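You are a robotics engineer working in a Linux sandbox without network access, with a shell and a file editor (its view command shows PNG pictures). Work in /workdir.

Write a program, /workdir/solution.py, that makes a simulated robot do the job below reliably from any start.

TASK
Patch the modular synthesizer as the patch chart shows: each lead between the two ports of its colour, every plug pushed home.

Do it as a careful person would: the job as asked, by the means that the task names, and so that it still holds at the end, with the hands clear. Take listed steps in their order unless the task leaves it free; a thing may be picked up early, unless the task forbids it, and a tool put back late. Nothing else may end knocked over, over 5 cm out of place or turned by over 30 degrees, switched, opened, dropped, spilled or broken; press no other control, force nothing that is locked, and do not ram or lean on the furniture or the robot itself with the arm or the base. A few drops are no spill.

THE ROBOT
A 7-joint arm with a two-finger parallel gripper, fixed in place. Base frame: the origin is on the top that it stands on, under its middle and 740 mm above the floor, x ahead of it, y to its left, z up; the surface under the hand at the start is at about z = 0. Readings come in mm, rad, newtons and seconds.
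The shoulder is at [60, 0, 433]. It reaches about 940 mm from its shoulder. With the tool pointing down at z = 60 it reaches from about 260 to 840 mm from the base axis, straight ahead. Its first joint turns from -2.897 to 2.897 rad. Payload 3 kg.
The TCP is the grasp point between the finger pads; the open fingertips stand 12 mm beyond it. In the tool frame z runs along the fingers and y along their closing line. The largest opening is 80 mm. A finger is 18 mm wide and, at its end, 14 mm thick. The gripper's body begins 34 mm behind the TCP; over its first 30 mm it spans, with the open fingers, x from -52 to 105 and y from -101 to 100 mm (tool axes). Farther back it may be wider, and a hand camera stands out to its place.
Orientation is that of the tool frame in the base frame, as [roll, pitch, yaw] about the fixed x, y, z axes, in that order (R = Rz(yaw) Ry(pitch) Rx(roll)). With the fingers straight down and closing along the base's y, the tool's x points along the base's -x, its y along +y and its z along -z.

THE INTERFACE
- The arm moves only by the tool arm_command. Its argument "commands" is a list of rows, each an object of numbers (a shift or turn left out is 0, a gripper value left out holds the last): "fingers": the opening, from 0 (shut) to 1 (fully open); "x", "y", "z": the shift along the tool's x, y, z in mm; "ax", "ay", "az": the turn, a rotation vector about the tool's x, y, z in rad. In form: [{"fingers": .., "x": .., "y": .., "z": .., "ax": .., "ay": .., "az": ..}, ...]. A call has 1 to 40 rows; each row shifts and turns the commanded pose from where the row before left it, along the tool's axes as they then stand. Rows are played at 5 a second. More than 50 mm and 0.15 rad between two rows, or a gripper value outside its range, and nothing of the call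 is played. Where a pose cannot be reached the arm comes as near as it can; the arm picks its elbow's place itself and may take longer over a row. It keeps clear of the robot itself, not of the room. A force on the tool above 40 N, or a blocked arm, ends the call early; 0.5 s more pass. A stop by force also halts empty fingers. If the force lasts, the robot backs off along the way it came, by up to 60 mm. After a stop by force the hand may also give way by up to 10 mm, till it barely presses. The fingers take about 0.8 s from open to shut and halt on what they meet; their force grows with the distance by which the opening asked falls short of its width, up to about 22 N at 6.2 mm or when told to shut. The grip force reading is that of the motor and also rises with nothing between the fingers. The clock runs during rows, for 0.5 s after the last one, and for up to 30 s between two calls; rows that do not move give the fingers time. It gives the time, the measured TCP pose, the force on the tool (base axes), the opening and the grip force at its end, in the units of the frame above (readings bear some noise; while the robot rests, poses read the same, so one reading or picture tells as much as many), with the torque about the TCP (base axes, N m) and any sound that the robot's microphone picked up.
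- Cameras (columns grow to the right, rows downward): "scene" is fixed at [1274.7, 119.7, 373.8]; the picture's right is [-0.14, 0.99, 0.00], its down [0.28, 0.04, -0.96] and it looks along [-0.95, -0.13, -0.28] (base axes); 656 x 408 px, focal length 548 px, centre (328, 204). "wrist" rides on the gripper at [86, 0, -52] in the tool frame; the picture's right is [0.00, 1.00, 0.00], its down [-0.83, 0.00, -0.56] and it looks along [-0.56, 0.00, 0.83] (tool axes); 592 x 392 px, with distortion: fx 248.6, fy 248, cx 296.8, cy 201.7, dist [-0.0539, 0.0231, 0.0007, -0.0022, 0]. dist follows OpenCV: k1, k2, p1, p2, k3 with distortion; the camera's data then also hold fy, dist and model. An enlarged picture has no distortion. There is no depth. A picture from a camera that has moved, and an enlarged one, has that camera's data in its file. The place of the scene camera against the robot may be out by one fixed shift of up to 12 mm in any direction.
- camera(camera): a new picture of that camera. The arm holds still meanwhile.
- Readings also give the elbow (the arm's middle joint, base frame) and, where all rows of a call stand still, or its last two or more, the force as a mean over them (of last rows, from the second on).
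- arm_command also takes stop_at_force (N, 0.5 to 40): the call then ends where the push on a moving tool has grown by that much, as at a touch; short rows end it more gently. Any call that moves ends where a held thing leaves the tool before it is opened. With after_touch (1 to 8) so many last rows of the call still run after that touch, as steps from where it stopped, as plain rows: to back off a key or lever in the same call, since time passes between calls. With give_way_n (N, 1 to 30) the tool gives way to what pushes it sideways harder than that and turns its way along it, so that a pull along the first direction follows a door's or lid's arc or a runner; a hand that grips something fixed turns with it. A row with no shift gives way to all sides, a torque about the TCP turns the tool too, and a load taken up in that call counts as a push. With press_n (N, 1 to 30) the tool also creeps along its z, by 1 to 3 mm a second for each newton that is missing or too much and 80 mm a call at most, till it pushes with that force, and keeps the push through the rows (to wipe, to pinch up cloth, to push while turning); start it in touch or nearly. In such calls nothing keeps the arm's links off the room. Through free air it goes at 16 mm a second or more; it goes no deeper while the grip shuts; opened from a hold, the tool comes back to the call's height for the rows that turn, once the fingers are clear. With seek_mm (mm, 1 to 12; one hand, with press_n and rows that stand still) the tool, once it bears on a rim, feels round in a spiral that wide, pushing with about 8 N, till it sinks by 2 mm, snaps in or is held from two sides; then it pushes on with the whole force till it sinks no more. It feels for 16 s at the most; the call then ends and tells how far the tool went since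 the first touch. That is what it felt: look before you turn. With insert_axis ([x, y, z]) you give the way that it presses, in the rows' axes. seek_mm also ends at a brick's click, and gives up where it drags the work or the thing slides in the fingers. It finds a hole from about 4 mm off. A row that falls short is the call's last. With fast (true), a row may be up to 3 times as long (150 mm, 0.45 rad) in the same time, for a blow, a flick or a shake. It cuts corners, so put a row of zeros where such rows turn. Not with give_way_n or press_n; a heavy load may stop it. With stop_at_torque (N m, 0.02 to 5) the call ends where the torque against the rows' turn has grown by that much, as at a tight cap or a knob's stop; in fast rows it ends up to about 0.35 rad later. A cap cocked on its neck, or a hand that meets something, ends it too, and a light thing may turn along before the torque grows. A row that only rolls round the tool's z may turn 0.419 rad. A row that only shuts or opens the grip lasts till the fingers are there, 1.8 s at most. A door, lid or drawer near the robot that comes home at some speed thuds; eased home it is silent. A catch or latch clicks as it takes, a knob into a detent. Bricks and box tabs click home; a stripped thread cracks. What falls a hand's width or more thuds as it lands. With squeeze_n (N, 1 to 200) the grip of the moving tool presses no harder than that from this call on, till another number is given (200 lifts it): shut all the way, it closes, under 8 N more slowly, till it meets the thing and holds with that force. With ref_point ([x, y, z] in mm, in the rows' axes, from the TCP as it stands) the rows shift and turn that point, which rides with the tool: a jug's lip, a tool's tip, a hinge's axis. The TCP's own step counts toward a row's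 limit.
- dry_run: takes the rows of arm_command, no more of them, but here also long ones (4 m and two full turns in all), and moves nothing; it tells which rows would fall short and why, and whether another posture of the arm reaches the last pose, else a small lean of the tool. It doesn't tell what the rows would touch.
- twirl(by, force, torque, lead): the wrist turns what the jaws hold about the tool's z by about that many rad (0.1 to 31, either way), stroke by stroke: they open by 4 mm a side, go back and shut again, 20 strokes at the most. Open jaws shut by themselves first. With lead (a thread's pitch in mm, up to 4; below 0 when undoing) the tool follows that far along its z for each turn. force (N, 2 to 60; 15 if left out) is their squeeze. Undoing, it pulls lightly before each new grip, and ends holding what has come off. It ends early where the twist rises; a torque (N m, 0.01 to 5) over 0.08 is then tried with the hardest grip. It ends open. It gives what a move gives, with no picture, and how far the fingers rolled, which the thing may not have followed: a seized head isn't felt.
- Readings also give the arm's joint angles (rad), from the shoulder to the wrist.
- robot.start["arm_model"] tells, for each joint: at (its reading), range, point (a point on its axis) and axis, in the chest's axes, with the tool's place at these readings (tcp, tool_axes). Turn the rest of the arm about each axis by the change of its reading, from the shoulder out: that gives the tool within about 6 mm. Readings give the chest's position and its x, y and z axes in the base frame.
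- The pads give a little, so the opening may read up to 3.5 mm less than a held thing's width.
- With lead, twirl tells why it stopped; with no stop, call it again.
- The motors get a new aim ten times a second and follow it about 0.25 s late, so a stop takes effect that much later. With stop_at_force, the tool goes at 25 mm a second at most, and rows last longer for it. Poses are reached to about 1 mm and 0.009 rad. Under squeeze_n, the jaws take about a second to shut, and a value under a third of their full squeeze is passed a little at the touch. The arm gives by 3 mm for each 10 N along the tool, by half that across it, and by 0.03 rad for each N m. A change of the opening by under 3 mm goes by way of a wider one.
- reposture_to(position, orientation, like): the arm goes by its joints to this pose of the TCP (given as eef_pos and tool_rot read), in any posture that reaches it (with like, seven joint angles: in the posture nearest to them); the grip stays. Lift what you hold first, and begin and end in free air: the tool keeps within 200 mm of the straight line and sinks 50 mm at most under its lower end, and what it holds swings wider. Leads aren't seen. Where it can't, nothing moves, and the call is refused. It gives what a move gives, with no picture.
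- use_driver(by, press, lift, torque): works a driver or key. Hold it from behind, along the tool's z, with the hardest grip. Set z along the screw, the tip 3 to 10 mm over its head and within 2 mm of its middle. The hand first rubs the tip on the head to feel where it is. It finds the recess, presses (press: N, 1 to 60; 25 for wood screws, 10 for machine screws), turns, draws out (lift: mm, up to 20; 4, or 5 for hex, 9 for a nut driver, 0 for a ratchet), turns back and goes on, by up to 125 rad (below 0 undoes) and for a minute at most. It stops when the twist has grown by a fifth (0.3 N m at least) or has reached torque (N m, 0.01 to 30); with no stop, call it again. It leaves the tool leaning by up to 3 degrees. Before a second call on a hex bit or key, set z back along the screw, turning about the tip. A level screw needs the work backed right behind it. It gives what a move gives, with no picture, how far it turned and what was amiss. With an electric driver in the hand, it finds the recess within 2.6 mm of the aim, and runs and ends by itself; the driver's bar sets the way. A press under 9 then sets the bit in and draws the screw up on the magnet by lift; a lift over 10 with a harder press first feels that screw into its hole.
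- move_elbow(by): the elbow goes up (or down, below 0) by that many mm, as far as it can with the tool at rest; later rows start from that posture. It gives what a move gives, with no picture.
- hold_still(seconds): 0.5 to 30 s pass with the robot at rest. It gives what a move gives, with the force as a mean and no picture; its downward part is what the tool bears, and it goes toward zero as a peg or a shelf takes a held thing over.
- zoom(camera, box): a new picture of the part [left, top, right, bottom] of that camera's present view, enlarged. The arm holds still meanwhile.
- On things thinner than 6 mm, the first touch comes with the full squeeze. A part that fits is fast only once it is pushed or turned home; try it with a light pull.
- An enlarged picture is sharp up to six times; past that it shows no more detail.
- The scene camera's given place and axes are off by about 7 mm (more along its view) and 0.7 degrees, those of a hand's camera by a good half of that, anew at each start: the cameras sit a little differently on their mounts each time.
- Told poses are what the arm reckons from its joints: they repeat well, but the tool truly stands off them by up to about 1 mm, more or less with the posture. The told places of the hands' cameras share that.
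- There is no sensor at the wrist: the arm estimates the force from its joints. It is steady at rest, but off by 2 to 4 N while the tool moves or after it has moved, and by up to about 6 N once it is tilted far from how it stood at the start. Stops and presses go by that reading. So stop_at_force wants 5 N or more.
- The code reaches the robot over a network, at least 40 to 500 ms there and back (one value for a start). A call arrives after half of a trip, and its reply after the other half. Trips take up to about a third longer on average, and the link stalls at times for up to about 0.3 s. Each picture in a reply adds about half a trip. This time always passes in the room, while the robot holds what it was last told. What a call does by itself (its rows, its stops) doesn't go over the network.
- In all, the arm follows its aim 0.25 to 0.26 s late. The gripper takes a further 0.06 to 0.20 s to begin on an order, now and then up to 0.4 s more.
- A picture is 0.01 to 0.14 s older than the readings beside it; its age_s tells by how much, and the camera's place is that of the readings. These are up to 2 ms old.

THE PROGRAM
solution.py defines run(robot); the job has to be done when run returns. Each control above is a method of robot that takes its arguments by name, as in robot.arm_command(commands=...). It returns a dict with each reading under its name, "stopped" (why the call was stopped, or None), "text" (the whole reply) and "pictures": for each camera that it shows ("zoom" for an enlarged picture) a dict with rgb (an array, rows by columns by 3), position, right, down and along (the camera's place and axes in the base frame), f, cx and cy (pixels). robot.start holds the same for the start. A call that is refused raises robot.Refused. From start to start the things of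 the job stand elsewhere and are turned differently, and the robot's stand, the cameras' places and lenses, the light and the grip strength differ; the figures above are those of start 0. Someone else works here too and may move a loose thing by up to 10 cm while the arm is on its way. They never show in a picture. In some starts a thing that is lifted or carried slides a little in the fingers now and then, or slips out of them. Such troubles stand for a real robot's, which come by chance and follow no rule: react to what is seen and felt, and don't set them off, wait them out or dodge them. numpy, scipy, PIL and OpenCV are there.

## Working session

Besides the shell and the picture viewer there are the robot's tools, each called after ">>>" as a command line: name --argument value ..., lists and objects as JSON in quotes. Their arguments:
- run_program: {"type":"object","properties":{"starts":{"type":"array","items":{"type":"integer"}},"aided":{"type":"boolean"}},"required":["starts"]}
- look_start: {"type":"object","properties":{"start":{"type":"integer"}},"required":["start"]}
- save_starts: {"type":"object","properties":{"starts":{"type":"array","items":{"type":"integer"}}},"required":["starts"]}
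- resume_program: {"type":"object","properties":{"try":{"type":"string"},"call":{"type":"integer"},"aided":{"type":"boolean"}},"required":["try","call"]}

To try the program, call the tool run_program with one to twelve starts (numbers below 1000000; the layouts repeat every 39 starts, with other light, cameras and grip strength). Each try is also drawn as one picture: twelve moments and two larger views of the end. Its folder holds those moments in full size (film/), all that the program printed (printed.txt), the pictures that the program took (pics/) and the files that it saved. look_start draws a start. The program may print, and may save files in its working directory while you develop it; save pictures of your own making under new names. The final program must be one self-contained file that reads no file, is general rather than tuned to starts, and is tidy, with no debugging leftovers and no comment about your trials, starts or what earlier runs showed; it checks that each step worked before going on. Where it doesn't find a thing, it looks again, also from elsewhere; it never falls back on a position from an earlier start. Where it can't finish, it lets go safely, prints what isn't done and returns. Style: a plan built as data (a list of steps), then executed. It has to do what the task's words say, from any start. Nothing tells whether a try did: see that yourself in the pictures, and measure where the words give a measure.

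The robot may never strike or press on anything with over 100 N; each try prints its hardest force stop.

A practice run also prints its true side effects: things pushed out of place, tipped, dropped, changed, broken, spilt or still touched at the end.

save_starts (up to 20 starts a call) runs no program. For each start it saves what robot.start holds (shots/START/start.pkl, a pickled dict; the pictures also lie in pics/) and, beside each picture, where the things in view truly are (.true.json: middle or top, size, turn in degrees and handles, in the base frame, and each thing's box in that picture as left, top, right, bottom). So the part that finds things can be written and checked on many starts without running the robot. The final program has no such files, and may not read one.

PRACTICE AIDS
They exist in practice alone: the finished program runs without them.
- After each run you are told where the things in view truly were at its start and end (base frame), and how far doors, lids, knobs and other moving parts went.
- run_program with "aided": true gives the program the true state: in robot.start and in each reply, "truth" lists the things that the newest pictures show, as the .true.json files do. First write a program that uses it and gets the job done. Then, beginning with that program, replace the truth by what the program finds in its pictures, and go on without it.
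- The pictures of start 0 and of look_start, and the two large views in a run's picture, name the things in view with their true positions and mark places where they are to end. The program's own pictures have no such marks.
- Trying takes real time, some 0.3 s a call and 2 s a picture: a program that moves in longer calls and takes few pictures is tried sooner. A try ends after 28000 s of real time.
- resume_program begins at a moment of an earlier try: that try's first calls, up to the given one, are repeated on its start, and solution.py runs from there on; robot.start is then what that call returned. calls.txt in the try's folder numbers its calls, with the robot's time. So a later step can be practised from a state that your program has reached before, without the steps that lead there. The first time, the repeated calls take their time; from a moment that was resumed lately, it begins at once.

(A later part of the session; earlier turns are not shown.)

```bash
cd /workdir; ls; ls dev; wc -l src/*; cat src/a_geometry.py
```

```text
dev
pics
runs
shots
solution.py
src
start0
view
base.py
build.sh
cal0.pkl
col.py
e1.py
e2.py
e3.py
e4.py
e5.py
e6.py
e7.py
e8.py
e9.py
geo.py
hooks.py
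k2.py
k3.py
k4.py
k5.py
k6.py
k7.py
kin.py
lay.py
log.sh
mock.py
mont.py
offline.py
quiet.py
replay.py
src_v1
src_v2
src_v3
sv0.pkl
sv10.pkl
sv13.pkl
sv6.pkl
t1.py
t10.py
t11.py
t2.py
t3.py
t4.py
t5.py
t6.py
t7.py
t8.py
t9.py
variants.py
  190 src/a_geometry.py
  181 src/b_panel.py
  200 src/c_plugs.py
  245 src/d_arm.py
  305 src/e_plan.py
  364 src/f_job.py
 1485 total
"""Patch a modular synthesizer as its patch chart shows.

The wrist camera finds the panel, calibrates itself on the jacks and reads the chart. The plan
is then one step for each plug: find it, grip its barrel aslant, measure it in the fingers and
press it into its jack. Lengths are in mm and angles in rad unless a name says otherwise.
"""
import contextlib
import heapq
import itertools
from collections import defaultdict, namedtuple
from functools import partial

import cv2
import numpy as np
from scipy.ndimage import map_coordinates
from scipy.optimize import least_squares
from scipy.spatial.transform import Rotation

UP = np.array([0.0, 0.0, 1.0])

# The chart's card, measured from the middle of the knobs in its drawing, with the stand behind it.
CARD_LOW, CARD_HIGH = np.array([-215.0, -260.0, -160.0]), np.array([215.0, 60.0, 2.0])

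# The synthesizer in its own frame: x along the modules, y towards the knobs, z = 0 on the panel.
COLUMNS, COLUMN_PITCH, ROW_PITCH = 6, 55.0, 38.0
FRONT, BACK = 0, 1
KNOB_Y, KNOB_RADIUS, KNOB_HEIGHT = 64.0, 10.0, 12.0
CASE_LOW, CASE_HIGH = np.array([-179.0, -41.0, -60.0]), np.array([179.0, 83.0, 1.0])
PANEL_HEIGHT, MAT_THICKNESS, MAT_FRONT = 57.0, 11.0, -240.0

# A plug: metal tip, coloured barrel, tapering strain relief.
TIP_LENGTH, BARREL_LENGTH, BARREL_RADIUS, BODY_LENGTH = 14.0, 26.0, 5.45, 36.0
TIP_RADIUS, RELIEF_RADII = 1.75, (3.8, 2.75)
GRIP_SPOT = 17.0  # how far behind the barrel's front the pads hold it

# Hue range in degrees and least saturation, after white balance.
COLOURS = {"red": (-14, 11, 0.42), "orange": (13, 29, 0.55), "yellow": (39, 64, 0.48),
           "green": (95, 170, 0.25), "blue": (198, 240, 0.30), "purple": (247, 310, 0.25)}

CABLE_LENGTH = 245.0

# The hand as boxes in the tool frame, each from its low to its high corner.
OPENING, FINGER_CORNER = 29.0, np.array([9.0, 12.0])
FINGER_BOXES = np.array([[(-9, y, -37), (9, y + 14, 12)] for y in (OPENING / 2, -OPENING / 2 - 14)])
BODY_BOXES = np.array([[(x0, -half, z0), (x1, half, z1)] for x0, x1, half, z0, z1 in (
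    (-20, 20, 101, -66, -37), (-31, 31, 101, -100, -66), (-52, -29, 18, -89, -50), (31, 80, 15, -100, -80),
    (78, 102, 15, -90, -57), (100, 114, 15, -82, -66), (-42, 42, 42, -260, -100))])
# The robot's stand in the base frame: plate, pedestal with the first link, and pole.
STAND_BOXES = (((-200, -120, 66), (147, 218, 101)), ((-200, -110, 0), (135, 110, 260)), ((-175, 150, 0), (-95, 230, 1500)))
WRIST_LENGTH, HUB_HEIGHT = 207.0, 350.0

Port = namedtuple("Port", "column row")
Plug = namedtuple("Plug", "front axis")  # middle of the barrel's front face; direction of the tip
PORTS = [Port(column, row) for column in range(COLUMNS) for row in (FRONT, BACK)]


class Setback(Exception):
    """Something didn't go as meant; the step may be tried again."""


# ---------------------------------------------------------------- geometry

def unit(vector):
    return np.asarray(vector, float) / np.linalg.norm(vector)


def turn(rotation_vector):
    return Rotation.from_rotvec(rotation_vector).as_matrix()


def turn_of(matrix):
    return Rotation.from_matrix(matrix).as_rotvec()


def azimuth(vector):
    return np.arctan2(vector[1], vector[0])


def level(angle):
    return np.array([np.cos(angle), np.sin(angle), 0.0])


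def wrapped(angle, low=-np.pi):
    return (angle - low) % (2 * np.pi) + low


def axes_from(z, x):
    """Right-handed axes with this z, and x as near to the given one as can be."""
    z = unit(z)
    x = unit(x - z * np.dot(x, z))
    return np.column_stack([x, np.cross(z, x), z])


class Pose(namedtuple("Pose", "at axes")):
    """A rigid frame."""

    def __matmul__(self, other):
        return Pose(self.place(other.at), self.axes @ other.axes)

    def inverse(self):
        return Pose(-self.at @ self.axes, self.axes.T)

    def place(self, points):
        return self.at + np.asarray(points, float) @ self.axes.T

    def local(self, points):
        return (np.asarray(points, float) - self.at) @ self.axes

    def shifted(self, by):
        return Pose(self.at + by, self.axes)

    def at_height(self, z):
        return self.shifted(UP * (z - self.at[2]))

    def carry(self, plug):
        return Plug(self.place(plug.front), self.axes @ plug.axis)


def distances(points, others):
    """From each of the points to each of the others."""
    return np.linalg.norm(np.reshape(points, (-1, 1, 3)) - np.reshape(others, (1, -1, 3)), axis=-1)


def between(start, goal, share=0.5):
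    return Pose(start.at + (goal.at - start.at) * share, turn(turn_of(goal.axes @ start.axes.T) * share) @ start.axes)


def jack_spot(port):
    return np.array([(port.column - (COLUMNS - 1) / 2) * COLUMN_PITCH, (port.row - 0.5) * ROW_PITCH, 0])


def knob_spots():
    return np.array([[jack_spot(Port(column, BACK))[0], KNOB_Y, 0] for column in range(COLUMNS)])


def tip_of(plug):
    return plug.front + plug.axis * TIP_LENGTH


def middle_of(plug):
    return plug.front - plug.axis * BARREL_LENGTH / 2


class View:
    """A picture of the wrist camera with its lens model."""

    def __init__(self, picture, correction=np.zeros(6)):
        left, _, right = np.linalg.svd(np.column_stack([picture[k] for k in ("right", "down", "along")]))
        self.rgb = picture["rgb"]
        self.told = Pose(np.array(picture["position"], float), left @ right)
        self.focal = np.array([picture["f"], picture.get("fy", picture["f"])], float)
        self.centre = np.array([picture["cx"], picture["cy"]], float) - 0.5
        self.distortion = np.array(picture.get("dist", np.zeros(5)), float)
        self.correct(correction)

    def correct(self, correction):
        """Apply the error of the camera's mount: a shift and a turn in the camera's axes."""
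        self.pose = self.told @ Pose(correction[:3], turn(correction[3:]))

    def project(self, points):
        """Pixels and depths of base-frame points."""
        seen = self.pose.local(points)
        depth = np.maximum(seen[..., 2], 1.0)
        x, y = seen[..., 0] / depth, seen[..., 1] / depth
        k1, k2, p1, p2, k3 = self.distortion
        r2 = np.minimum(x * x + y * y, 3.0)
        gain = 1 + r2 * (k1 + r2 * (k2 + r2 * k3))
        bent = np.stack([x * gain + 2 * p1 * x * y + p2 * (r2 + 2 * x * x),
                         y * gain + 2 * p2 * x * y + p1 * (r2 + 2 * y * y)], -1)
        return bent * self.focal + self.centre, depth

    def shows(self, pixels):
        """Which pixels lie in the picture, and not on the shut fingers at its lower edge."""
        x, y = np.moveaxis((pixels - self.centre) / self.focal, -1, 0)
        on_fingers = (y > 0.31) & (np.abs(x) < 0.65 * y - 0.05)
        return ((pixels > 1) & (pixels < np.array(self.rgb.shape[1::-1]) - 2)).all(-1) & ~on_fingers

    def rays(self, pixels):
        flat = ((np.asarray(pixels, float) - self.centre) / self.focal).reshape(-1, 1, 2)
        flat = cv2.undistortPoints(flat, np.eye(3), self.distortion).reshape(-1, 2)
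        rays = np.column_stack([flat, np.ones(len(flat))]) @ self.pose.axes.T
        return rays / np.linalg.norm(rays, axis=1, keepdims=True)

    def flatten(self, plane, xs, ys):
        """The picture as it would look painted on the xy plane of that frame."""
        x, y = np.meshgrid(xs, ys)
        pixels = self.project(plane.place(np.stack([x, y, 0 * x], -1)))[0].astype(np.float32)
        return cv2.remap(self.rgb, pixels[..., 0], pixels[..., 1], cv2.INTER_CUBIC)
```

```bash
cd /workdir; cat src/b_panel.py src/c_plugs.py
```

```text
# ---------------------------------------------------------------- panel and chart

def disc_match(image, radius, margin, step, ring=False):
    """For each pixel, how much it looks like the middle of a dark disc."""
    half = int(round((radius + margin) / step))
    r = np.hypot(*np.mgrid[-half:half + 1, -half:half + 1]) * step
    template = np.clip((r - radius) / step + 0.5, 0, 1) + (0.5 * ((r > 2) & (r < 2.8)) if ring else 0)
    grey = image.astype(np.float32).mean(2)
    match = cv2.matchTemplate(grey, cv2.GaussianBlur(template.astype(np.float32), (0, 0), 1), cv2.TM_CCOEFF_NORMED)
    contrast = cv2.GaussianBlur(grey, (0, 0), half) - cv2.GaussianBlur(grey, (0, 0), half / 3)
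    return np.where(contrast > 2, np.pad(np.nan_to_num(match), half), 0).astype(np.float32)


def match_panel(view):
    """Score and frame of the best match of the panel's pattern of jacks and knobs."""
    step, reach = 2.0, 100
    xs = np.arange(-1000, 1000, step)
    flat = view.flatten(Pose(UP * PANEL_HEIGHT, np.eye(3)), xs, xs)
    jacks = cv2.dilate(np.maximum(disc_match(flat, 6.5, 4, step), 0), np.ones((3, 3)))
    knobs = cv2.dilate(np.maximum(disc_match(flat, KNOB_RADIUS + 1, 5, step), 0), np.ones((7, 7)))
    rows, columns = np.nonzero(cv2.blur((jacks > 0.6).astype(np.float32), (81, 81)) > 0.015)
    inside = (np.minimum(rows, columns) >= reach) & (np.maximum(rows, columns) < len(xs) - reach)
    rows, columns = rows[inside], columns[inside]
    parts = [(jacks, jack_spot(port)) for port in PORTS] + [(knobs, spot) for spot in knob_spots()]
    best = (0.0, None)
    for yaw in np.radians(np.arange(0, 360, 2)) if len(rows) else []:
        axes, score = turn(UP * yaw), 0
        for response, spot in parts:
            dx, dy, _ = np.round(axes @ spot / step).astype(int)
            score = score + response[rows + dy, columns + dx] / len(parts)
        k = np.argmax(score)
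        if score[k] > best[0]:
            best = (score[k], Pose(np.array([xs[columns[k]], xs[rows[k]], PANEL_HEIGHT]), axes))
    return best


def sight_jacks(view, panel, reach):
    """The pixel of each empty jack that shows within `reach` of where it is expected."""
    step, sightings = 0.5, {}
    span = np.arange(-reach - 9, reach + 9.1, step)
    for port in PORTS:
        plane = panel.shifted(panel.axes @ jack_spot(port))
        if not view.shows(view.project(plane.at)[0]):
            continue
        match = disc_match(view.flatten(plane, span, span), 6.5, 2, step, ring=True)
        row, column = np.unravel_index(np.argmax(match), match.shape)
        if match[row, column] > 0.78 and max(abs(span[row]), abs(span[column])) < reach:
            weight = np.maximum(match[row - 2:row + 3, column - 2:column + 3] - match[row, column] + 0.08, 0)
            x = weight.sum(0) @ span[column - 2:column + 3] / weight.sum()
            y = weight.sum(1) @ span[row - 2:row + 3] / weight.sum()
            sightings[port] = view.project(plane.place([x, y, 0]))[0]
    return sightings


def align_columns(views, panel):
    """The pattern also matches fairly well one column off; take the shift at which most jacks show."""
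    shifts = [panel.shifted(panel.axes[:, 0] * COLUMN_PITCH * columns) for columns in (0, -1, 1)]
    return max(shifts, key=lambda shifted: sum(len(sight_jacks(view, shifted, 14)) for view in views))


def adjust_panel(views, panel, correction, reach):
    """Fit the panel's frame and the camera's mount error to the jacks in all the views."""
    sightings = [(view, sight_jacks(view, panel, reach)) for view in views]
    sightings = [(view, seen) for view, seen in sightings if len(seen) >= 3]
    if len(sightings) < 3:
        raise Setback("too few jacks show")

    def misfit(x):
        frame = Pose(x[6:9], turn(UP * x[9]))
        errors = []
        for view, seen in sightings:
            view.correct(x[:6])
            pixels = view.project(frame.place([jack_spot(port) for port in seen]))[0]
            errors.append((pixels - list(seen.values())).ravel() / 0.3)
        return np.concatenate(errors + [x[:3] / 4, x[3:6] / 0.01])

    start = np.r_[correction, panel.at, azimuth(panel.axes[:, 0])]
    fit = least_squares(misfit, start, loss="soft_l1", x_scale=[1] * 3 + [0.005] * 3 + [1] * 3 + [0.005])
    trace("adjust", [len(s) for _, s in sightings], fit.x[:3], fit.x[3:6] * 1000, fit.x[6:], np.median(np.abs(fit.fun)))  #DEV
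    if np.median(np.abs(fit.fun)) > 2:
        raise Setback("the views of the panel disagree")
    for view in views:
        view.correct(fit.x[:6])
    return Pose(fit.x[6:9], turn(UP * fit.x[9])), fit.x[:6]


def white_gains(views, panel):
    """The colour cast, from the grey of the panel."""
    pixels = np.vstack([view.flatten(panel, np.arange(-150, 150, 5), np.arange(-30, 50, 5)).reshape(-1, 3)
                        for view in views]).astype(float)
    pixels = pixels[(pixels.min(1) > 70) & (pixels.max(1) < 245)]
    return np.median(pixels / pixels.mean(1, keepdims=True), 0)


def colour_field(rgb, colour, gains, highlight_area):
    """Each pixel's distance from the edge of that colour's patches, positive inside them."""
    hue, saturation, value = cv2.split(cv2.cvtColor((rgb / gains / 255).astype(np.float32), cv2.COLOR_RGB2HSV))
    low, high, least = COLOURS[colour]
    glare = np.clip((rgb[..., 0] - 235.0) / 15, 0, 1)  # where red is clipped, warm colours look paler and yellower
    mask = (((hue - 5 * glare - low) % 360 < high - low) & (saturation + 0.12 * glare > least) & (value > 0.1)).astype(np.uint8)
    mask = cv2.medianBlur(cv2.morphologyEx(mask, cv2.MORPH_CLOSE, np.ones((3, 3))), 3)
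    _, labels, stats, _ = cv2.connectedComponentsWithStats(1 - mask, connectivity=4)
    mask[stats[labels, cv2.CC_STAT_AREA] < highlight_area] = 1
    inside, outside = (np.minimum(cv2.distanceTransform(m, cv2.DIST_L2, cv2.DIST_MASK_PRECISE), 500)
                       for m in (mask, 1 - mask))
    return np.where(mask, inside - 0.5, 0.5 - outside)


def peaks(field, least, spacing):
    """Columns and rows of the field's local maxima, highest first."""
    rows, columns = np.nonzero((field >= least) & (field == cv2.dilate(field, np.ones((3, 3)))))
    found = []
    for k in np.argsort(-field[rows, columns])[:3000]:
        if all(np.hypot(columns[k] - x, rows[k] - y) > spacing for x, y in found):
            found.append((columns[k], rows[k]))
            if len(found) == 80:
                break
    return np.array(found, int).reshape(-1, 2)


def find_chart(views, panel):
    """The frame of the card behind the synthesizer: x along it, y up it, z out of its face."""
    sift, points = cv2.SIFT_create(contrastThreshold=0.02), []
    features = [sift.detectAndCompute(cv2.cvtColor(view.rgb, cv2.COLOR_RGB2GRAY), None) for view in views]
    for i, j in itertools.combinations(range(len(views)), 2):
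        pairs = [m for m, n in cv2.BFMatcher().knnMatch(features[i][1], features[j][1], k=2)
                 if m.distance < 0.8 * n.distance]
        if not pairs:
            continue
        a = views[i].rays([features[i][0][m.queryIdx].pt for m in pairs])
        b = views[j].rays([features[j][0][m.trainIdx].pt for m in pairs])
        base, normal = views[j].pose.at - views[i].pose.at, np.cross(a, b)
        size = np.maximum(np.linalg.norm(normal, axis=1), 1e-6)
        reach = (np.cross(base, b) * normal).sum(1) / size ** 2
        meet = (np.abs(normal @ base) / size < 3) & (reach > 100) & (reach < 800)
        points += list(views[i].pose.at + a[meet] * reach[meet, None])
    points = np.array([p for p in points if 20 < p[2] < 400 and panel.local(p)[1] > CASE_HIGH[1] + 10])
    if len(points) < 20:
        raise Setback("no chart shows behind the synthesizer")
    best, random = np.zeros(len(points), bool), np.random.default_rng(0)
    for _ in range(400):
        p, q, r = points[random.choice(len(points), 3, replace=False)]
        normal = np.cross(q - p, r - p)
        on_plane = np.abs((points - p) @ normal) < 3 * np.linalg.norm(normal)
        best = on_plane if on_plane.sum() > best.sum() else best
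    if best.sum() < 15:
        raise Setback("the chart's face wasn't found")
    middle = points[best].mean(0)
    normal = np.linalg.svd(points[best] - middle, full_matrices=False)[2][2]
    normal *= np.sign(normal @ (views[0].pose.at - middle))
    trace("chart", len(points), best.sum(), panel.local(middle), normal @ panel.axes)  #DEV
    return Pose(middle, axes_from(normal, np.cross(UP, normal)))


def read_chart(view, chart, gains):
    """The two ports of each colour, and the card's frame moved to the middle of the drawing's row of knobs."""
    xs, ys = np.arange(-320, 320), np.arange(-200, 220)
    flat = view.flatten(chart, xs, ys)
    dark = disc_match(flat, 10.5, 5, 1)
    knobs = peaks(np.where(np.ptp(flat, axis=2) < 45, dark, 0).astype(np.float32), 0.7, 20)
    lines = [knobs[np.abs(knobs[:, 1] - y) < 8] for y in knobs[:, 1]]
    lines = [line[np.argsort(line[:, 0])] for line in lines if len(line) == COLUMNS]
    lines = [line for line in lines if np.ptp(np.diff(line[:, 0])) < 8]
    if not lines:
        raise Setback("the chart's row of knobs doesn't show")
    knob_x, knob_y = lines[0][:, 0], int(lines[0][:, 1].mean())
    hue, saturation, _ = cv2.split(cv2.cvtColor((cv2.blur(flat, (5, 5)) / gains / 255).astype(np.float32), cv2.COLOR_RGB2HSV))
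    # The two rows of ports are the first heights below the knobs at which every column is coloured.
    coloured = cv2.erode(saturation, np.ones((7, 7)))[:knob_y, knob_x].min(1)
    rows = sorted(y for _, y in peaks(coloured[:, None], max(0.17, 0.6 * coloured.max()), 20))[-2:]
    middles = np.array([(low + high) / 2 for low, high, _ in COLOURS.values()])
    patch = {colour: () for colour in COLOURS}
    for port in PORTS if len(rows) == 2 else []:
        misses = np.abs(wrapped(np.radians(hue[rows[port.row], knob_x[port.column]] - middles)))
        patch[list(COLOURS)[np.argmin(misses)]] += (port,)
    trace("read", knob_y - np.array(rows), coloured[rows], hue[rows][:, knob_x].round())  #DEV
    if any(len(ports) != 2 for ports in patch.values()):
        raise Setback("the chart couldn't be read")
    return patch, chart.shifted(chart.axes @ [xs[0] + knob_x.mean(), ys[knob_y], 0])


# ---------------------------------------------------------------- plugs

class Silhouette:
    """One colour's patches in one view."""

    def __init__(self, view, colour, gains):
        self.view = view
        doubled = cv2.resize(view.rgb, None, fx=2, fy=2, interpolation=cv2.INTER_CUBIC)
        field = colour_field(doubled, colour, gains, (view.focal[0] / 10) ** 2)
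        self.field = cv2.GaussianBlur(field, (0, 0), 0.8) / 2

    def inset(self, points):
        """How far inside the patches the points appear, in mm at their own distance."""
        pixels, depth = self.view.project(points)
        spots = np.moveaxis(pixels[..., ::-1] * 2 + 0.5, -1, 0)
        return map_coordinates(self.field, spots, order=1, mode="nearest") * depth / self.view.focal[0]

    def seen_inset(self, points):
        """The same, but not a number where the view doesn't show the points."""
        return np.where(self.view.shows(self.view.project(points)[0]), self.inset(points), np.nan)

    def sight_lines(self, spots, step):
        """For each of these places in the field, a row of points along its ray."""
        return self.view.pose.at + self.view.rays((spots - 0.5) / 2)[:, None] * np.arange(60, 500, step)[:, None]


def find_cable(silhouettes, wanted):
    """Points on the lead: where the middle of a thin patch in one view falls on such patches in the others."""
    found = [np.zeros((0, 3))]
    for silhouette in silhouettes:
        field = silhouette.field
        spots = np.argwhere((field > 0.2) & (field < 12) & (field > cv2.dilate(field, np.ones((3, 3))) - 0.2))
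        if len(spots):
            spots = spots[np.unique(spots // 10, axis=0, return_index=True)[1]]
            points = silhouette.sight_lines(spots[::1 + len(spots) // 400, ::-1], 2)
            insets = np.array([other.seen_inset(points) for other in silhouettes])
            hits, misses = ((insets > -0.3) & (insets < 7)).sum(0), (insets < -1).sum(0)
            score = (hits - misses + np.nansum(np.clip(insets, -1, 2), 0) / 100) * (wanted(points) & (hits >= 3 + misses))
            found.append(points[np.arange(len(points)), score.argmax(1)][score.max(1) > 0])
    points = np.vstack(found)
    points = points[np.unique(points // 6, axis=0, return_index=True)[1]]
    return points[(distances(points, points) < 12).sum(1) > 2] if len(points) else points


def outline(plug, eye):
    """Points on the plug's outline as seen from `eye`, and which of them aren't hidden by the barrel."""
    sight = eye - middle_of(plug)
    facing = unit(sight) @ plug.axis
    across = sight - plug.axis * (sight @ plug.axis)
    near = unit(across)
    side = np.cross(plug.axis, near)
    back = np.r_[np.linspace(1.5, BARREL_LENGTH - 2, 8), BARREL_LENGTH + np.array([3, 5.5, 8])]
    radius = np.where(back < BARREL_LENGTH, BARREL_RADIUS, np.interp(back, [BARREL_LENGTH, BODY_LENGTH], RELIEF_RADII))
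    lean = np.minimum(radius / np.linalg.norm(across), 0.9)
    middles = plug.front - np.outer(back, plug.axis) + np.outer(radius * lean, near)
    widths = np.outer(radius * np.sqrt(1 - lean ** 2), side)
    bulge = -np.sign((eye - plug.front) @ plug.axis)
    rim = [plug.front + BARREL_RADIUS * (bulge * np.cos(a) * near + np.sin(a) * side)
           for a in (-0.9, -0.7, -0.5, 0.5, 0.7, 0.9)]
    clear = (back < BARREL_LENGTH) | ((back - BARREL_LENGTH) * np.sqrt(1 - facing ** 2) > 4.5 * abs(facing) + 1)
    return np.vstack([middles + widths, middles - widths, rim]), np.r_[clear, clear, [True] * len(rim)]


def nudged(plug, x):
    """The plug shifted by x[:3] and turned about its middle by x[3:6]."""
    axis = turn(x[3:6]) @ plug.axis
    return Plug(middle_of(plug) + x[:3] + axis * BARREL_LENGTH / 2, axis)


def fit_plug(silhouettes, plug):
    """Fit the plug's outline to the views. Also gives the share of the outline that matches in each."""
    def errors(guess):
        result = []
        for silhouette in silhouettes:
            points, clear = outline(guess, silhouette.view.pose.at)
            result.append(np.where(clear, silhouette.seen_inset(points), np.nan))
        return np.array(result)

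    def misfit(x):
        return np.r_[np.nan_to_num(errors(nudged(plug, x)) - x[6]).ravel(), x[:3] / 30, x[3:6] / 2, x[6] * 3]

    x = np.zeros(7)
    for scale in (1.5, 0.4):
        x = least_squares(misfit, x + 1e-3, loss="cauchy", f_scale=scale, x_scale=[1] * 3 + [0.07] * 3 + [1],
                          max_nfev=25).x
    error = np.abs(errors(nudged(plug, x)) - x[6])
    return nudged(plug, x), (error < 0.9).sum(1) / np.maximum(np.isfinite(error).sum(1), 15)


def sphere_directions(count):
    k = np.arange(count) + 0.5
    z = 1 - 2 * k / count
    return np.column_stack([np.sqrt(1 - z * z) * np.cos(2.39996 * k), np.sqrt(1 - z * z) * np.sin(2.39996 * k), z])


def find_plugs(silhouettes, wanted):
    """The plugs that the views agree on, among the places for which `wanted` holds."""
    def thickness(points):
        """The least inset; of more than three views, one may be blocked."""
        insets = np.sort([silhouette.seen_inset(points) for silhouette in silhouettes], axis=0)
        count = np.isfinite(insets).sum(0)
        return np.where(count < 2, -9, np.where(count > 3, insets[1], insets[0]))

    seeds = []
    for silhouette in silhouettes:
        spots = peaks(silhouette.field, 1.8, 10)
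        if len(spots):
            points = silhouette.sight_lines(spots, 1.5)
            thick = np.where(wanted(points), thickness(points), -9)
            thick = np.minimum(thick, 2 * BARREL_RADIUS + 2 - thick)
            seeds += [(t.max(), p[np.argmax(t)]) for t, p in zip(thick, points) if t.max() > 3]

    backs = np.array([-6, -3, 0, 3, 7, 13, 19, 23, 30, 35, 42])
    profile = np.array([-3, -3, 0, 3, 5, 5, 5, 5, 3.3, 2.7, 1.9])
    axes, shifts = sphere_directions(400), np.arange(4, 24, 3)
    plugs, tried = [], []
    for _, seed in sorted(seeds, key=lambda item: -item[0]):
        if len(tried) == 8 or any(np.linalg.norm(seed - p) < 9 for p in tried) \
                or any(np.linalg.norm(seed - middle_of(p)) < 16 for p in plugs):
            continue
        tried.append(seed)
        points = seed + axes[:, None, None] * (shifts[:, None] - backs)[..., None]
        cost = np.abs(np.maximum(thickness(points), -3) - profile).sum(-1)
        a, s = np.unravel_index(np.argmin(cost), cost.shape)
        fits = [fit_plug(silhouettes, Plug(seed + axes[a] * along, axes[a] * sense))
                for along, sense in ((shifts[s], 1), (shifts[s] - BARREL_LENGTH, -1))]
        plug, shares = max(fits, key=lambda fit: fit[1].sum())
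        trace("  cand", seed, plug.front, plug.axis, shares)  #DEV
        best, ends = np.sort(shares)[-3:], np.array([plug.front, plug.front - plug.axis * BARREL_LENGTH])
        if best[1:].mean() > 0.72 and best.mean() > 0.55 and wanted(ends).all() \
                and all(np.linalg.norm(middle_of(plug) - middle_of(p)) > 9 for p in plugs):
            plugs.append(plug)
    return plugs


def rise_in(silhouettes, jack):
    """How far above home a plug stands in the jack: infinite if there is none, and None if the views don't tell."""
    insets = np.array([silhouette.seen_inset(jack + UP * np.array([[15], [20], [24]])).max() for silhouette in silhouettes])
    if (insets < 0).sum() >= 3 and not (insets > 2.5).sum() >= 2:
        return np.inf
    showing = [silhouette for silhouette, inset in zip(silhouettes, insets) if inset > 2.5]
    if len(showing) < 2:
        return None
    plug, shares = max((fit_plug(showing, Plug(jack + UP * rise, -UP)) for rise in (0, 6)), key=lambda fit: fit[1].sum())
    trace("  rise", plug.front - jack, plug.axis, shares)  #DEV
    upright = np.linalg.norm((middle_of(plug) - jack)[:2]) < 3.5 and plug.axis[2] < -0.95
    return (plug.front - jack)[2] if upright and np.sort(shares)[-2] > 0.65 else None


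def plug_edges(facing):
    """Edge points (along the axis from the front, to the eye's side, across), their outward directions and weights."""
    hidden = BARREL_RADIUS * abs(facing) / np.sqrt(1 - facing ** 2)
    sides = [(along, BARREL_RADIUS, 0.6) for along in np.linspace(-1.5, 2 - BARREL_LENGTH, 8)]
    sides += [(along, TIP_RADIUS, 0.6) for along in (2, 5, 8, 11) if facing > 0 or along > hidden + 1]
    sides += [(-BARREL_LENGTH - back, np.interp(back, [0, BODY_LENGTH - BARREL_LENGTH], RELIEF_RADII), 0.6)
              for back in (2, 5, 8) if facing < 0 or back > hidden + 1]
    edges = [([along, 0, side * radius], [0, 0, side], weight) for along, radius, weight in sides for side in (-1, 1)]
    for along, a in itertools.product((0, -BARREL_LENGTH), np.linspace(-1.05, 1.05, 7)):
        rim = np.array([0, np.cos(a), np.sin(a)])
        edges.append((rim * BARREL_RADIUS + [along, 0, 0], [np.sqrt(1 - facing ** 2), *(-facing * rim[1:])], 1))
    if facing > 0 or TIP_LENGTH > hidden + 3:
        edges.append(([TIP_LENGTH, 0, 0], [1, 0, 0], 2))
    return [np.array(column, float) for column in zip(*edges)]


def fit_held(view, hand, held):
    """The plug between the fingers, in the tool frame, from the picture's edges."""
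    sight = unit(hand.local(view.pose.at) - middle_of(held))
    near = unit((sight - held.axis * (sight @ held.axis)) * [1, 0, 1])
    axes = np.column_stack([held.axis, near, [0, 1, 0]])
    points, normals, weights = plug_edges(sight @ held.axis)
    pivot = np.array([-GRIP_SPOT, 0, 0])
    # A shift towards the camera barely shows, so it has to be well borne out.
    leeway = np.array([4, 1.2, 1.2, 0.1] if held.axis[0] > 0 else [0.6, 3, 1.2, 0.1])
    logs = np.log(view.rgb.astype(np.float32) + 12)

    def moved(points, x):
        """For each row of x: slid by its first three numbers, and turned between the pads by the last."""
        (along, aside, across), cos, sin = (points - pivot).T, np.cos(x[:, 3:]), np.sin(x[:, 3:])
        turned = np.stack([along * cos - aside * sin, along * sin + aside * cos, across + 0 * cos], -1)
        return held.front + (turned + pivot + x[:, None, :3]) @ axes.T

    def scores(x, image, width):
        pixels = [view.project(hand.place(moved(points + normals * side * width, x)))[0].astype(np.float32) for side in (-1, 1)]
        inner, outer = (cv2.remap(image, p[..., 0], p[..., 1], cv2.INTER_LINEAR, borderMode=cv2.BORDER_REPLICATE) for p in pixels)
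        contrast = np.linalg.norm(inner - outer, axis=-1)
        return (contrast / (contrast + 0.35)) @ weights / weights.sum() - 0.02 * np.hypot(np.linalg.norm(x / leeway, axis=1), 0.3)

    best = np.zeros(4)
    for spans, counts, blur, width in (((9, 6, 1.2, 0.4), (23, 15, 5, 15), 2.0, 0.55), ((1.2, 1.2, 0.4, 0.08), (9, 9, 5, 9), 1.2, 0.3),
                                       ((0.4, 0.5, 0.12, 0.03), (9, 9, 5, 9), 1.0, 0.2)):
        grid = best + np.array(list(itertools.product(*(np.linspace(-s, s, n) for s, n in zip(spans, counts)))))
        score = scores(grid, cv2.GaussianBlur(logs, (0, 0), blur), width)
        best = grid[np.argmax(score)]
    trace("held", best[:3], np.degrees(best[3]), score.max())  #DEV
    global _edges; _edges = view.project(hand.place(moved(points, best[None])))[0][0]  #DEV
    front, ahead = moved(np.array([[0.0, 0, 0], [1, 0, 0]]), best[None] * [1, 1, 0, 1])[0]
    return Plug(front, ahead - front)
```

```bash
cd /workdir; cat src/d_arm.py
```

```text
# ---------------------------------------------------------------- the arm

def hand_axes(heading, tilt):
    """The camera's side of the hand faces `heading`; `tilt` swings the fingers from straight down to that side."""
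    return axes_from(level(heading) * np.sin(tilt) - UP * np.cos(tilt), level(heading) * np.cos(tilt) + UP * np.sin(tilt))


def heading_of(hand):
    return azimuth(hand.axes[:, 1]) + np.pi / 2


def tilt_of(hand):
    return np.arctan2(hand.axes[:, 2] @ level(heading_of(hand)), -hand.axes[2, 2])


def hub_for(hand, swing=0.0, tilted=False):
    """A pose above this one and above everything on the table, where the arm is at ease."""
    axes = hand_axes(heading_of(hand) + swing, np.clip(tilt_of(hand), -0.85, 0.85) if tilted else 0)
    wrist = (hand.at - axes[:, 2] * WRIST_LENGTH) * [1, 1, 0]
    outwards = np.clip(np.linalg.norm(wrist), 400, 660) - np.linalg.norm(wrist)
    return Pose(hand.at + unit(wrist) * outwards, axes).at_height(HUB_HEIGHT)


def hubs_for(hand):
    """Hubs with their costs; the others are for when the wrist can't reach the first."""
    return [(abs(swing) / 2 + tilted / 4, hub_for(hand, swing, tilted)) for swing in (0, -0.8, 0.8) for tilted in (False, True)]


def poses_along(path, step):
    """Even steps from the path's first pose through the others, the first left out."""
    poses = []
    for start, goal in zip(path, path[1:]):
        swing = turn_of(goal.axes @ start.axes.T)
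        count = np.ceil(max(np.linalg.norm(goal.at - start.at) / step, np.linalg.norm(swing) / min(0.14, step / 180), 1))
        poses += [between(start, goal, share) for share in np.arange(1, count + 1) / count]
    return poses


def excess(amount, scale):
    """A cost that is 0 up to an amount of 0 and 1 at `scale`."""
    return (np.maximum(amount, 0) / scale) ** 2


class Linkage:
    """The arm's joints. It works on many postures at once, one in each row."""

    # Balls round the links: a blend of elbow, wrist and flange, a shift along the sixth axis, a radius.
    BALLS = np.array([[1, 0, 0, 0, 90], [0.7, 0.3, 0, 0, 65], [0.45, 0.55, 0, 45, 65], [0.2, 0.8, 0, 75, 50],
                      [0, 1, 0, 75, 58], [0, 1, 0, 0, 58], [0, 0.5, 0.5, 0, 60]])

    def __init__(self, start):
        model = {name: np.array(value) for name, value in start["arm_model"].items()}
        self.zero, self.limits, self.axes = model["at"], model["range"], model["axis"]
        self.points = model["point"] + start["chest position"]
        self.tool = Pose(model["tcp"] + start["chest position"], model["tool_axes"].T)
        self.skews = np.cross(np.eye(3), (self.axes / np.linalg.norm(self.axes, axis=1, keepdims=True))[:, None])

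    def forward(self, joints):
        """The tool's place and axes, and each joint's point and axis."""
        angles = (joints - self.zero)[..., None, None]
        turns = np.eye(3) + np.sin(angles) * self.skews + (1 - np.cos(angles)) * (self.skews @ self.skews)
        axes, shift = np.tile(np.eye(3), (len(joints), 1, 1)), np.zeros((len(joints), 3))
        points, directions = [], []
        for k in range(7):
            points.append(axes @ self.points[k] + shift)
            directions.append(axes @ self.axes[k])
            axes = axes @ turns[:, k]
            shift = points[-1] - axes @ self.points[k]
        return axes @ self.tool.at + shift, axes @ self.tool.axes, np.stack(points, 1), np.stack(directions, 1)

    def towards(self, joints, goal, most=np.inf):
        """The least change of the joints towards the goal, and how far off they were."""
        at, axes, points, directions = self.forward(joints)
        jacobian = np.concatenate([np.cross(directions, at[:, None] - points) / 300, directions], -1)
        swing = goal.axes @ axes.transpose(0, 2, 1)
        miss = np.column_stack([(goal.at - at) / 300, (swing - swing.transpose(0, 2, 1))[:, [2, 0, 1], [1, 2, 0]] / 2])
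        size = np.linalg.norm(miss, axis=1)
        miss = miss * np.minimum(1, most / (size + 1e-9))[:, None]
        weights = np.linalg.solve(jacobian.transpose(0, 2, 1) @ jacobian + 1e-4 * np.eye(6), miss[..., None])
        return joints + (jacobian @ weights)[..., 0], size

    def postures(self, goal):
        """Postures that reach the goal, with the elbow in various places."""
        joints = np.array([[azimuth(goal.at) + swing, lean, -swing, 2.1, 0, 1, wrist] for swing, lean, wrist in
                           itertools.product(np.linspace(-1.5, 1.5, 9), (-0.5, 0.2, 0.9), (-3, -0.8, 1.4))])
        for _ in range(25):
            joints, miss = self.towards(joints, goal, most=0.3)
        joints = wrapped(joints, self.limits.mean(1) - np.pi)
        aligned = (self.forward(joints)[1] * goal.axes).sum((1, 2)) > 2.9
        distinct = []
        for posture in joints[aligned & (miss < 0.003) & (self.margins(joints) > 0.1)]:
            if all(np.abs(posture - other).max() > 0.22 for other in distinct):
                distinct.append(posture)
        return np.reshape(distinct, (-1, 7))

    def margins(self, joints):
        return np.minimum(joints - self.limits[:, 0], self.limits[:, 1] - joints).min(-1)

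    def follow(self, joints, path):
        """The joints at each step of the path, as the arm would move them."""
        track = [joints]
        for pose in poses_along(path, 35):
            track.append(self.towards(track[-1], pose)[0])
        return np.array(track)

    def strain(self, track, room):
        """For each posture: about 0 where the track is easy, more near limits and obstacles, infinite past them."""
        _, _, points, directions = self.forward(track.reshape(-1, 7))
        balls = self.BALLS[:, :3] @ points[:, [3, 5, 6]] + self.BALLS[:, 3:4] * directions[:, None, 5]
        gaps = room.gaps(balls) - self.BALLS[:, 4]
        for side in (-75, 75):  # the shoulder's housing
            housing = self.points[0] + side * directions[:, None, 1]
            gaps[:, 3:] = np.minimum(gaps[:, 3:], np.linalg.norm(balls[:, 3:] - housing, axis=-1) - self.BALLS[3:, 4] - 80)
        gap = gaps.min(1).reshape(track.shape[:2]).min(0)
        elbow = points[:, 3, 2].reshape(track.shape[:2]).min(0)
        margin, jump = self.margins(track).min(0), np.abs(np.diff(track, axis=0)).max((0, 2))
        cost = excess(50 - gap, 25) + excess(0.35 - margin, 0.15) + excess(jump - 0.3, 0.15) + excess(700 - elbow, 200)
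        self.last = np.column_stack([gap, margin, np.minimum(track - self.limits[:, 0], self.limits[:, 1] - track).min(0).argmin(1) + 1, jump, elbow])[np.argmin(np.where((gap > 5) & (margin > 0.06) & (jump < 0.7), cost, np.inf))] if len(gap) else 0  #DEV
        return np.where((gap > 5) & (margin > 0.06) & (jump < 0.7), cost, np.inf)


class Arm:
    """Moves, fingers and the wrist camera."""

    def __init__(self, robot):
        self.robot, self.state = robot, robot.start
        self.linkage = Linkage(robot.start)
        self.mount = self.pose.inverse() @ View(robot.start["pictures"]["wrist"]).told
        self.correction = np.zeros(6)

    @property
    def pose(self):
        return Pose(np.array(self.state["eef_pos"], float), Rotation.from_euler("xyz", self.state["tool_rot"]).as_matrix())

    @property
    def joints(self):
        return np.array([self.state["joint angles"]], float)

    @property
    def opening(self):
        return self.state["gripper_width"]

    def command(self, rows, **options):
        self.state = self.robot.arm_command(commands=rows, **options)
        return self.state["stopped"]

    def steer(self, goals, step, opening):
        """Send the rows that lead through the goals; tells how far off the last one the hand ends."""
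        poses = [self.pose] + poses_along([self.pose, *goals], step)
        expected = self.linkage.follow(self.joints, [self.pose, *goals])[-1, 0]  #DEV
        moves = [a.inverse() @ b for a, b in zip(poses, poses[1:])]
        rows = [dict(zip(("x", "y", "z", "ax", "ay", "az"), map(float, np.r_[move.at, turn_of(move.axes)]))) for move in moves]
        if opening is not None:
            rows[0]["fingers"] = opening / 80
        for first in range(0, len(rows), 40):
            if self.command(rows[first:first + 40]):
                trace("STOP", self.state["stopped"], self.pose.at)  #DEV
                raise Setback(f"a move was stopped ({self.state['stopped']})")
        miss = self.pose.inverse() @ goals[-1]
        trace("  move", goals[-1].at.round(), len(rows), "miss %.1f %.3f" % (np.linalg.norm(miss.at), np.linalg.norm(turn_of(miss.axes))), "F %.0f" % np.linalg.norm(self.state["ft_force"]), self.joints[0], "dq %.2f" % np.abs(expected - self.joints[0]).max())  #DEV
        return max(np.linalg.norm(miss.at), np.linalg.norm(turn_of(miss.axes)) * 100)

    def move(self, *goals, step=45, opening=None):
        miss = self.steer(goals, step, opening)
        if 3 < miss < 15:
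            miss = self.steer(goals[-1:], 10, None)
        if miss > 8:
            raise Setback("a pose is out of reach")

    def strain(self, path, room):
        """The strain of going through these poses from where the arm stands."""
        return self.linkage.strain(self.linkage.follow(self.joints, [self.pose, *path]), room)[0]

    def back_along(self, path):
        """Go back to the path's first pose from wherever on it the hand is."""
        nearest = np.argmin([np.linalg.norm(pose.at - self.pose.at) for pose in path])
        self.move(*path[nearest::-1], step=20)

    def reposture(self, pose, like):
        """Go to the pose by the joints; tells whether the robot found a way."""
        try:
            self.state = self.robot.reposture_to(position=pose.at.tolist(), like=like.tolist(),
                                                 orientation=Rotation.from_matrix(pose.axes).as_euler("xyz").tolist())
        except self.robot.Refused as why:  #DEV
            trace("  refused", self.joints[0], like, str(why)[:200])  #DEV
            return False  #DEV
        except self.robot.Refused:
            return False
        trace("  reposture", like, self.joints[0] - like, self.state["stopped"], self.pose.at - pose.at)  #DEV
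        if self.state["stopped"]:
            raise Setback(f"a move was stopped ({self.state['stopped']})")
        return True

    def prepare(self, first, rest, room):
        """Go to the hub that a path begins with, in the posture that makes the path easiest; tells whether there is one.

        The path comes in two parts: up to its hardest pose, and the rest.
        """
        linkage, hub, path = self.linkage, first[0], first + rest
        postures = linkage.follow(linkage.postures(first[-1]), first[::-1])[-1]
        track = self.joints + np.linspace(0, 1, 31)[:, None, None] * (postures - self.joints)
        places = linkage.forward(track.reshape(-1, 7))[0].reshape(31, -1, 3)
        stray = np.linalg.norm(places - np.linspace(self.pose.at, hub.at, 31)[:, None], axis=-1).max(0)
        change = np.minimum(linkage.strain(track, room) / 4, 5) + 0.7 + (stray / 120) ** 2
        costs, straight = linkage.strain(linkage.follow(postures, path), room) + change, self.strain(path, room)
        trace("  prepare", straight, costs.min(initial=np.inf), stray[np.argmin(costs)] if len(costs) else 0)  #DEV
        if any(self.reposture(hub, postures[k]) for k in np.argsort(costs)[:5] if costs[k] < straight):
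            return True
        if np.isfinite(straight):
            self.move(hub)
        return np.isfinite(straight)

    def fingers(self, opening):
        self.command([{"fingers": opening / 80}])

    def press_down(self, force, seek):
        """Creep straight down, feel that far round for a hole and push into it; tells whether a snap was heard."""
        stopped = self.command([{}] * 3, press_n=force, seek_mm=seek, insert_axis=[float(v) for v in -self.pose.axes[2]])
        trace("press", force, seek, self.state["stopped"], [l for l in self.state["text"].split("\n") if "heard" in l or "touch" in l], self.opening, self.state["ft_force"])  #DEV
        snapped = "snap" in self.state["text"]
        if not stopped:  # the arm still pushes
            self.command([dict(zip("xyz", map(float, self.pose.axes[2] * max(self.state["ft_force"][2], 0) / 4)))])
        return snapped

    def looking(self, eye, heading, pitch=0.0):
        """The hand pose that puts the camera at `eye`, looking down or by `pitch` towards the heading."""
        along = self.mount.axes[:, 2]
        axes = hand_axes(heading, pitch - np.arctan2(along[0], along[2]))
        return Pose(np.asarray(eye, float) - axes @ self.mount.at, axes)

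    def look(self):
        return View(self.robot.camera(camera="wrist")["pictures"]["wrist"], self.correction)

    def look_between_fingers(self, spot):
        """An enlarged view of a tool-frame spot, and the hand's pose when it was taken."""
        lens = View(self.robot.start["pictures"]["wrist"])
        lens.pose = self.mount
        size = np.array(lens.rgb.shape[1::-1], float)
        half = size / 6.5
        middle = np.clip(lens.project(spot)[0], half, size - half)
        reply = self.robot.zoom(camera="wrist", box=[float(v) for v in np.r_[middle - half, middle + half]])
        view = View(reply["pictures"]["zoom"], self.correction)
        return view, view.told @ self.mount.inverse()
```

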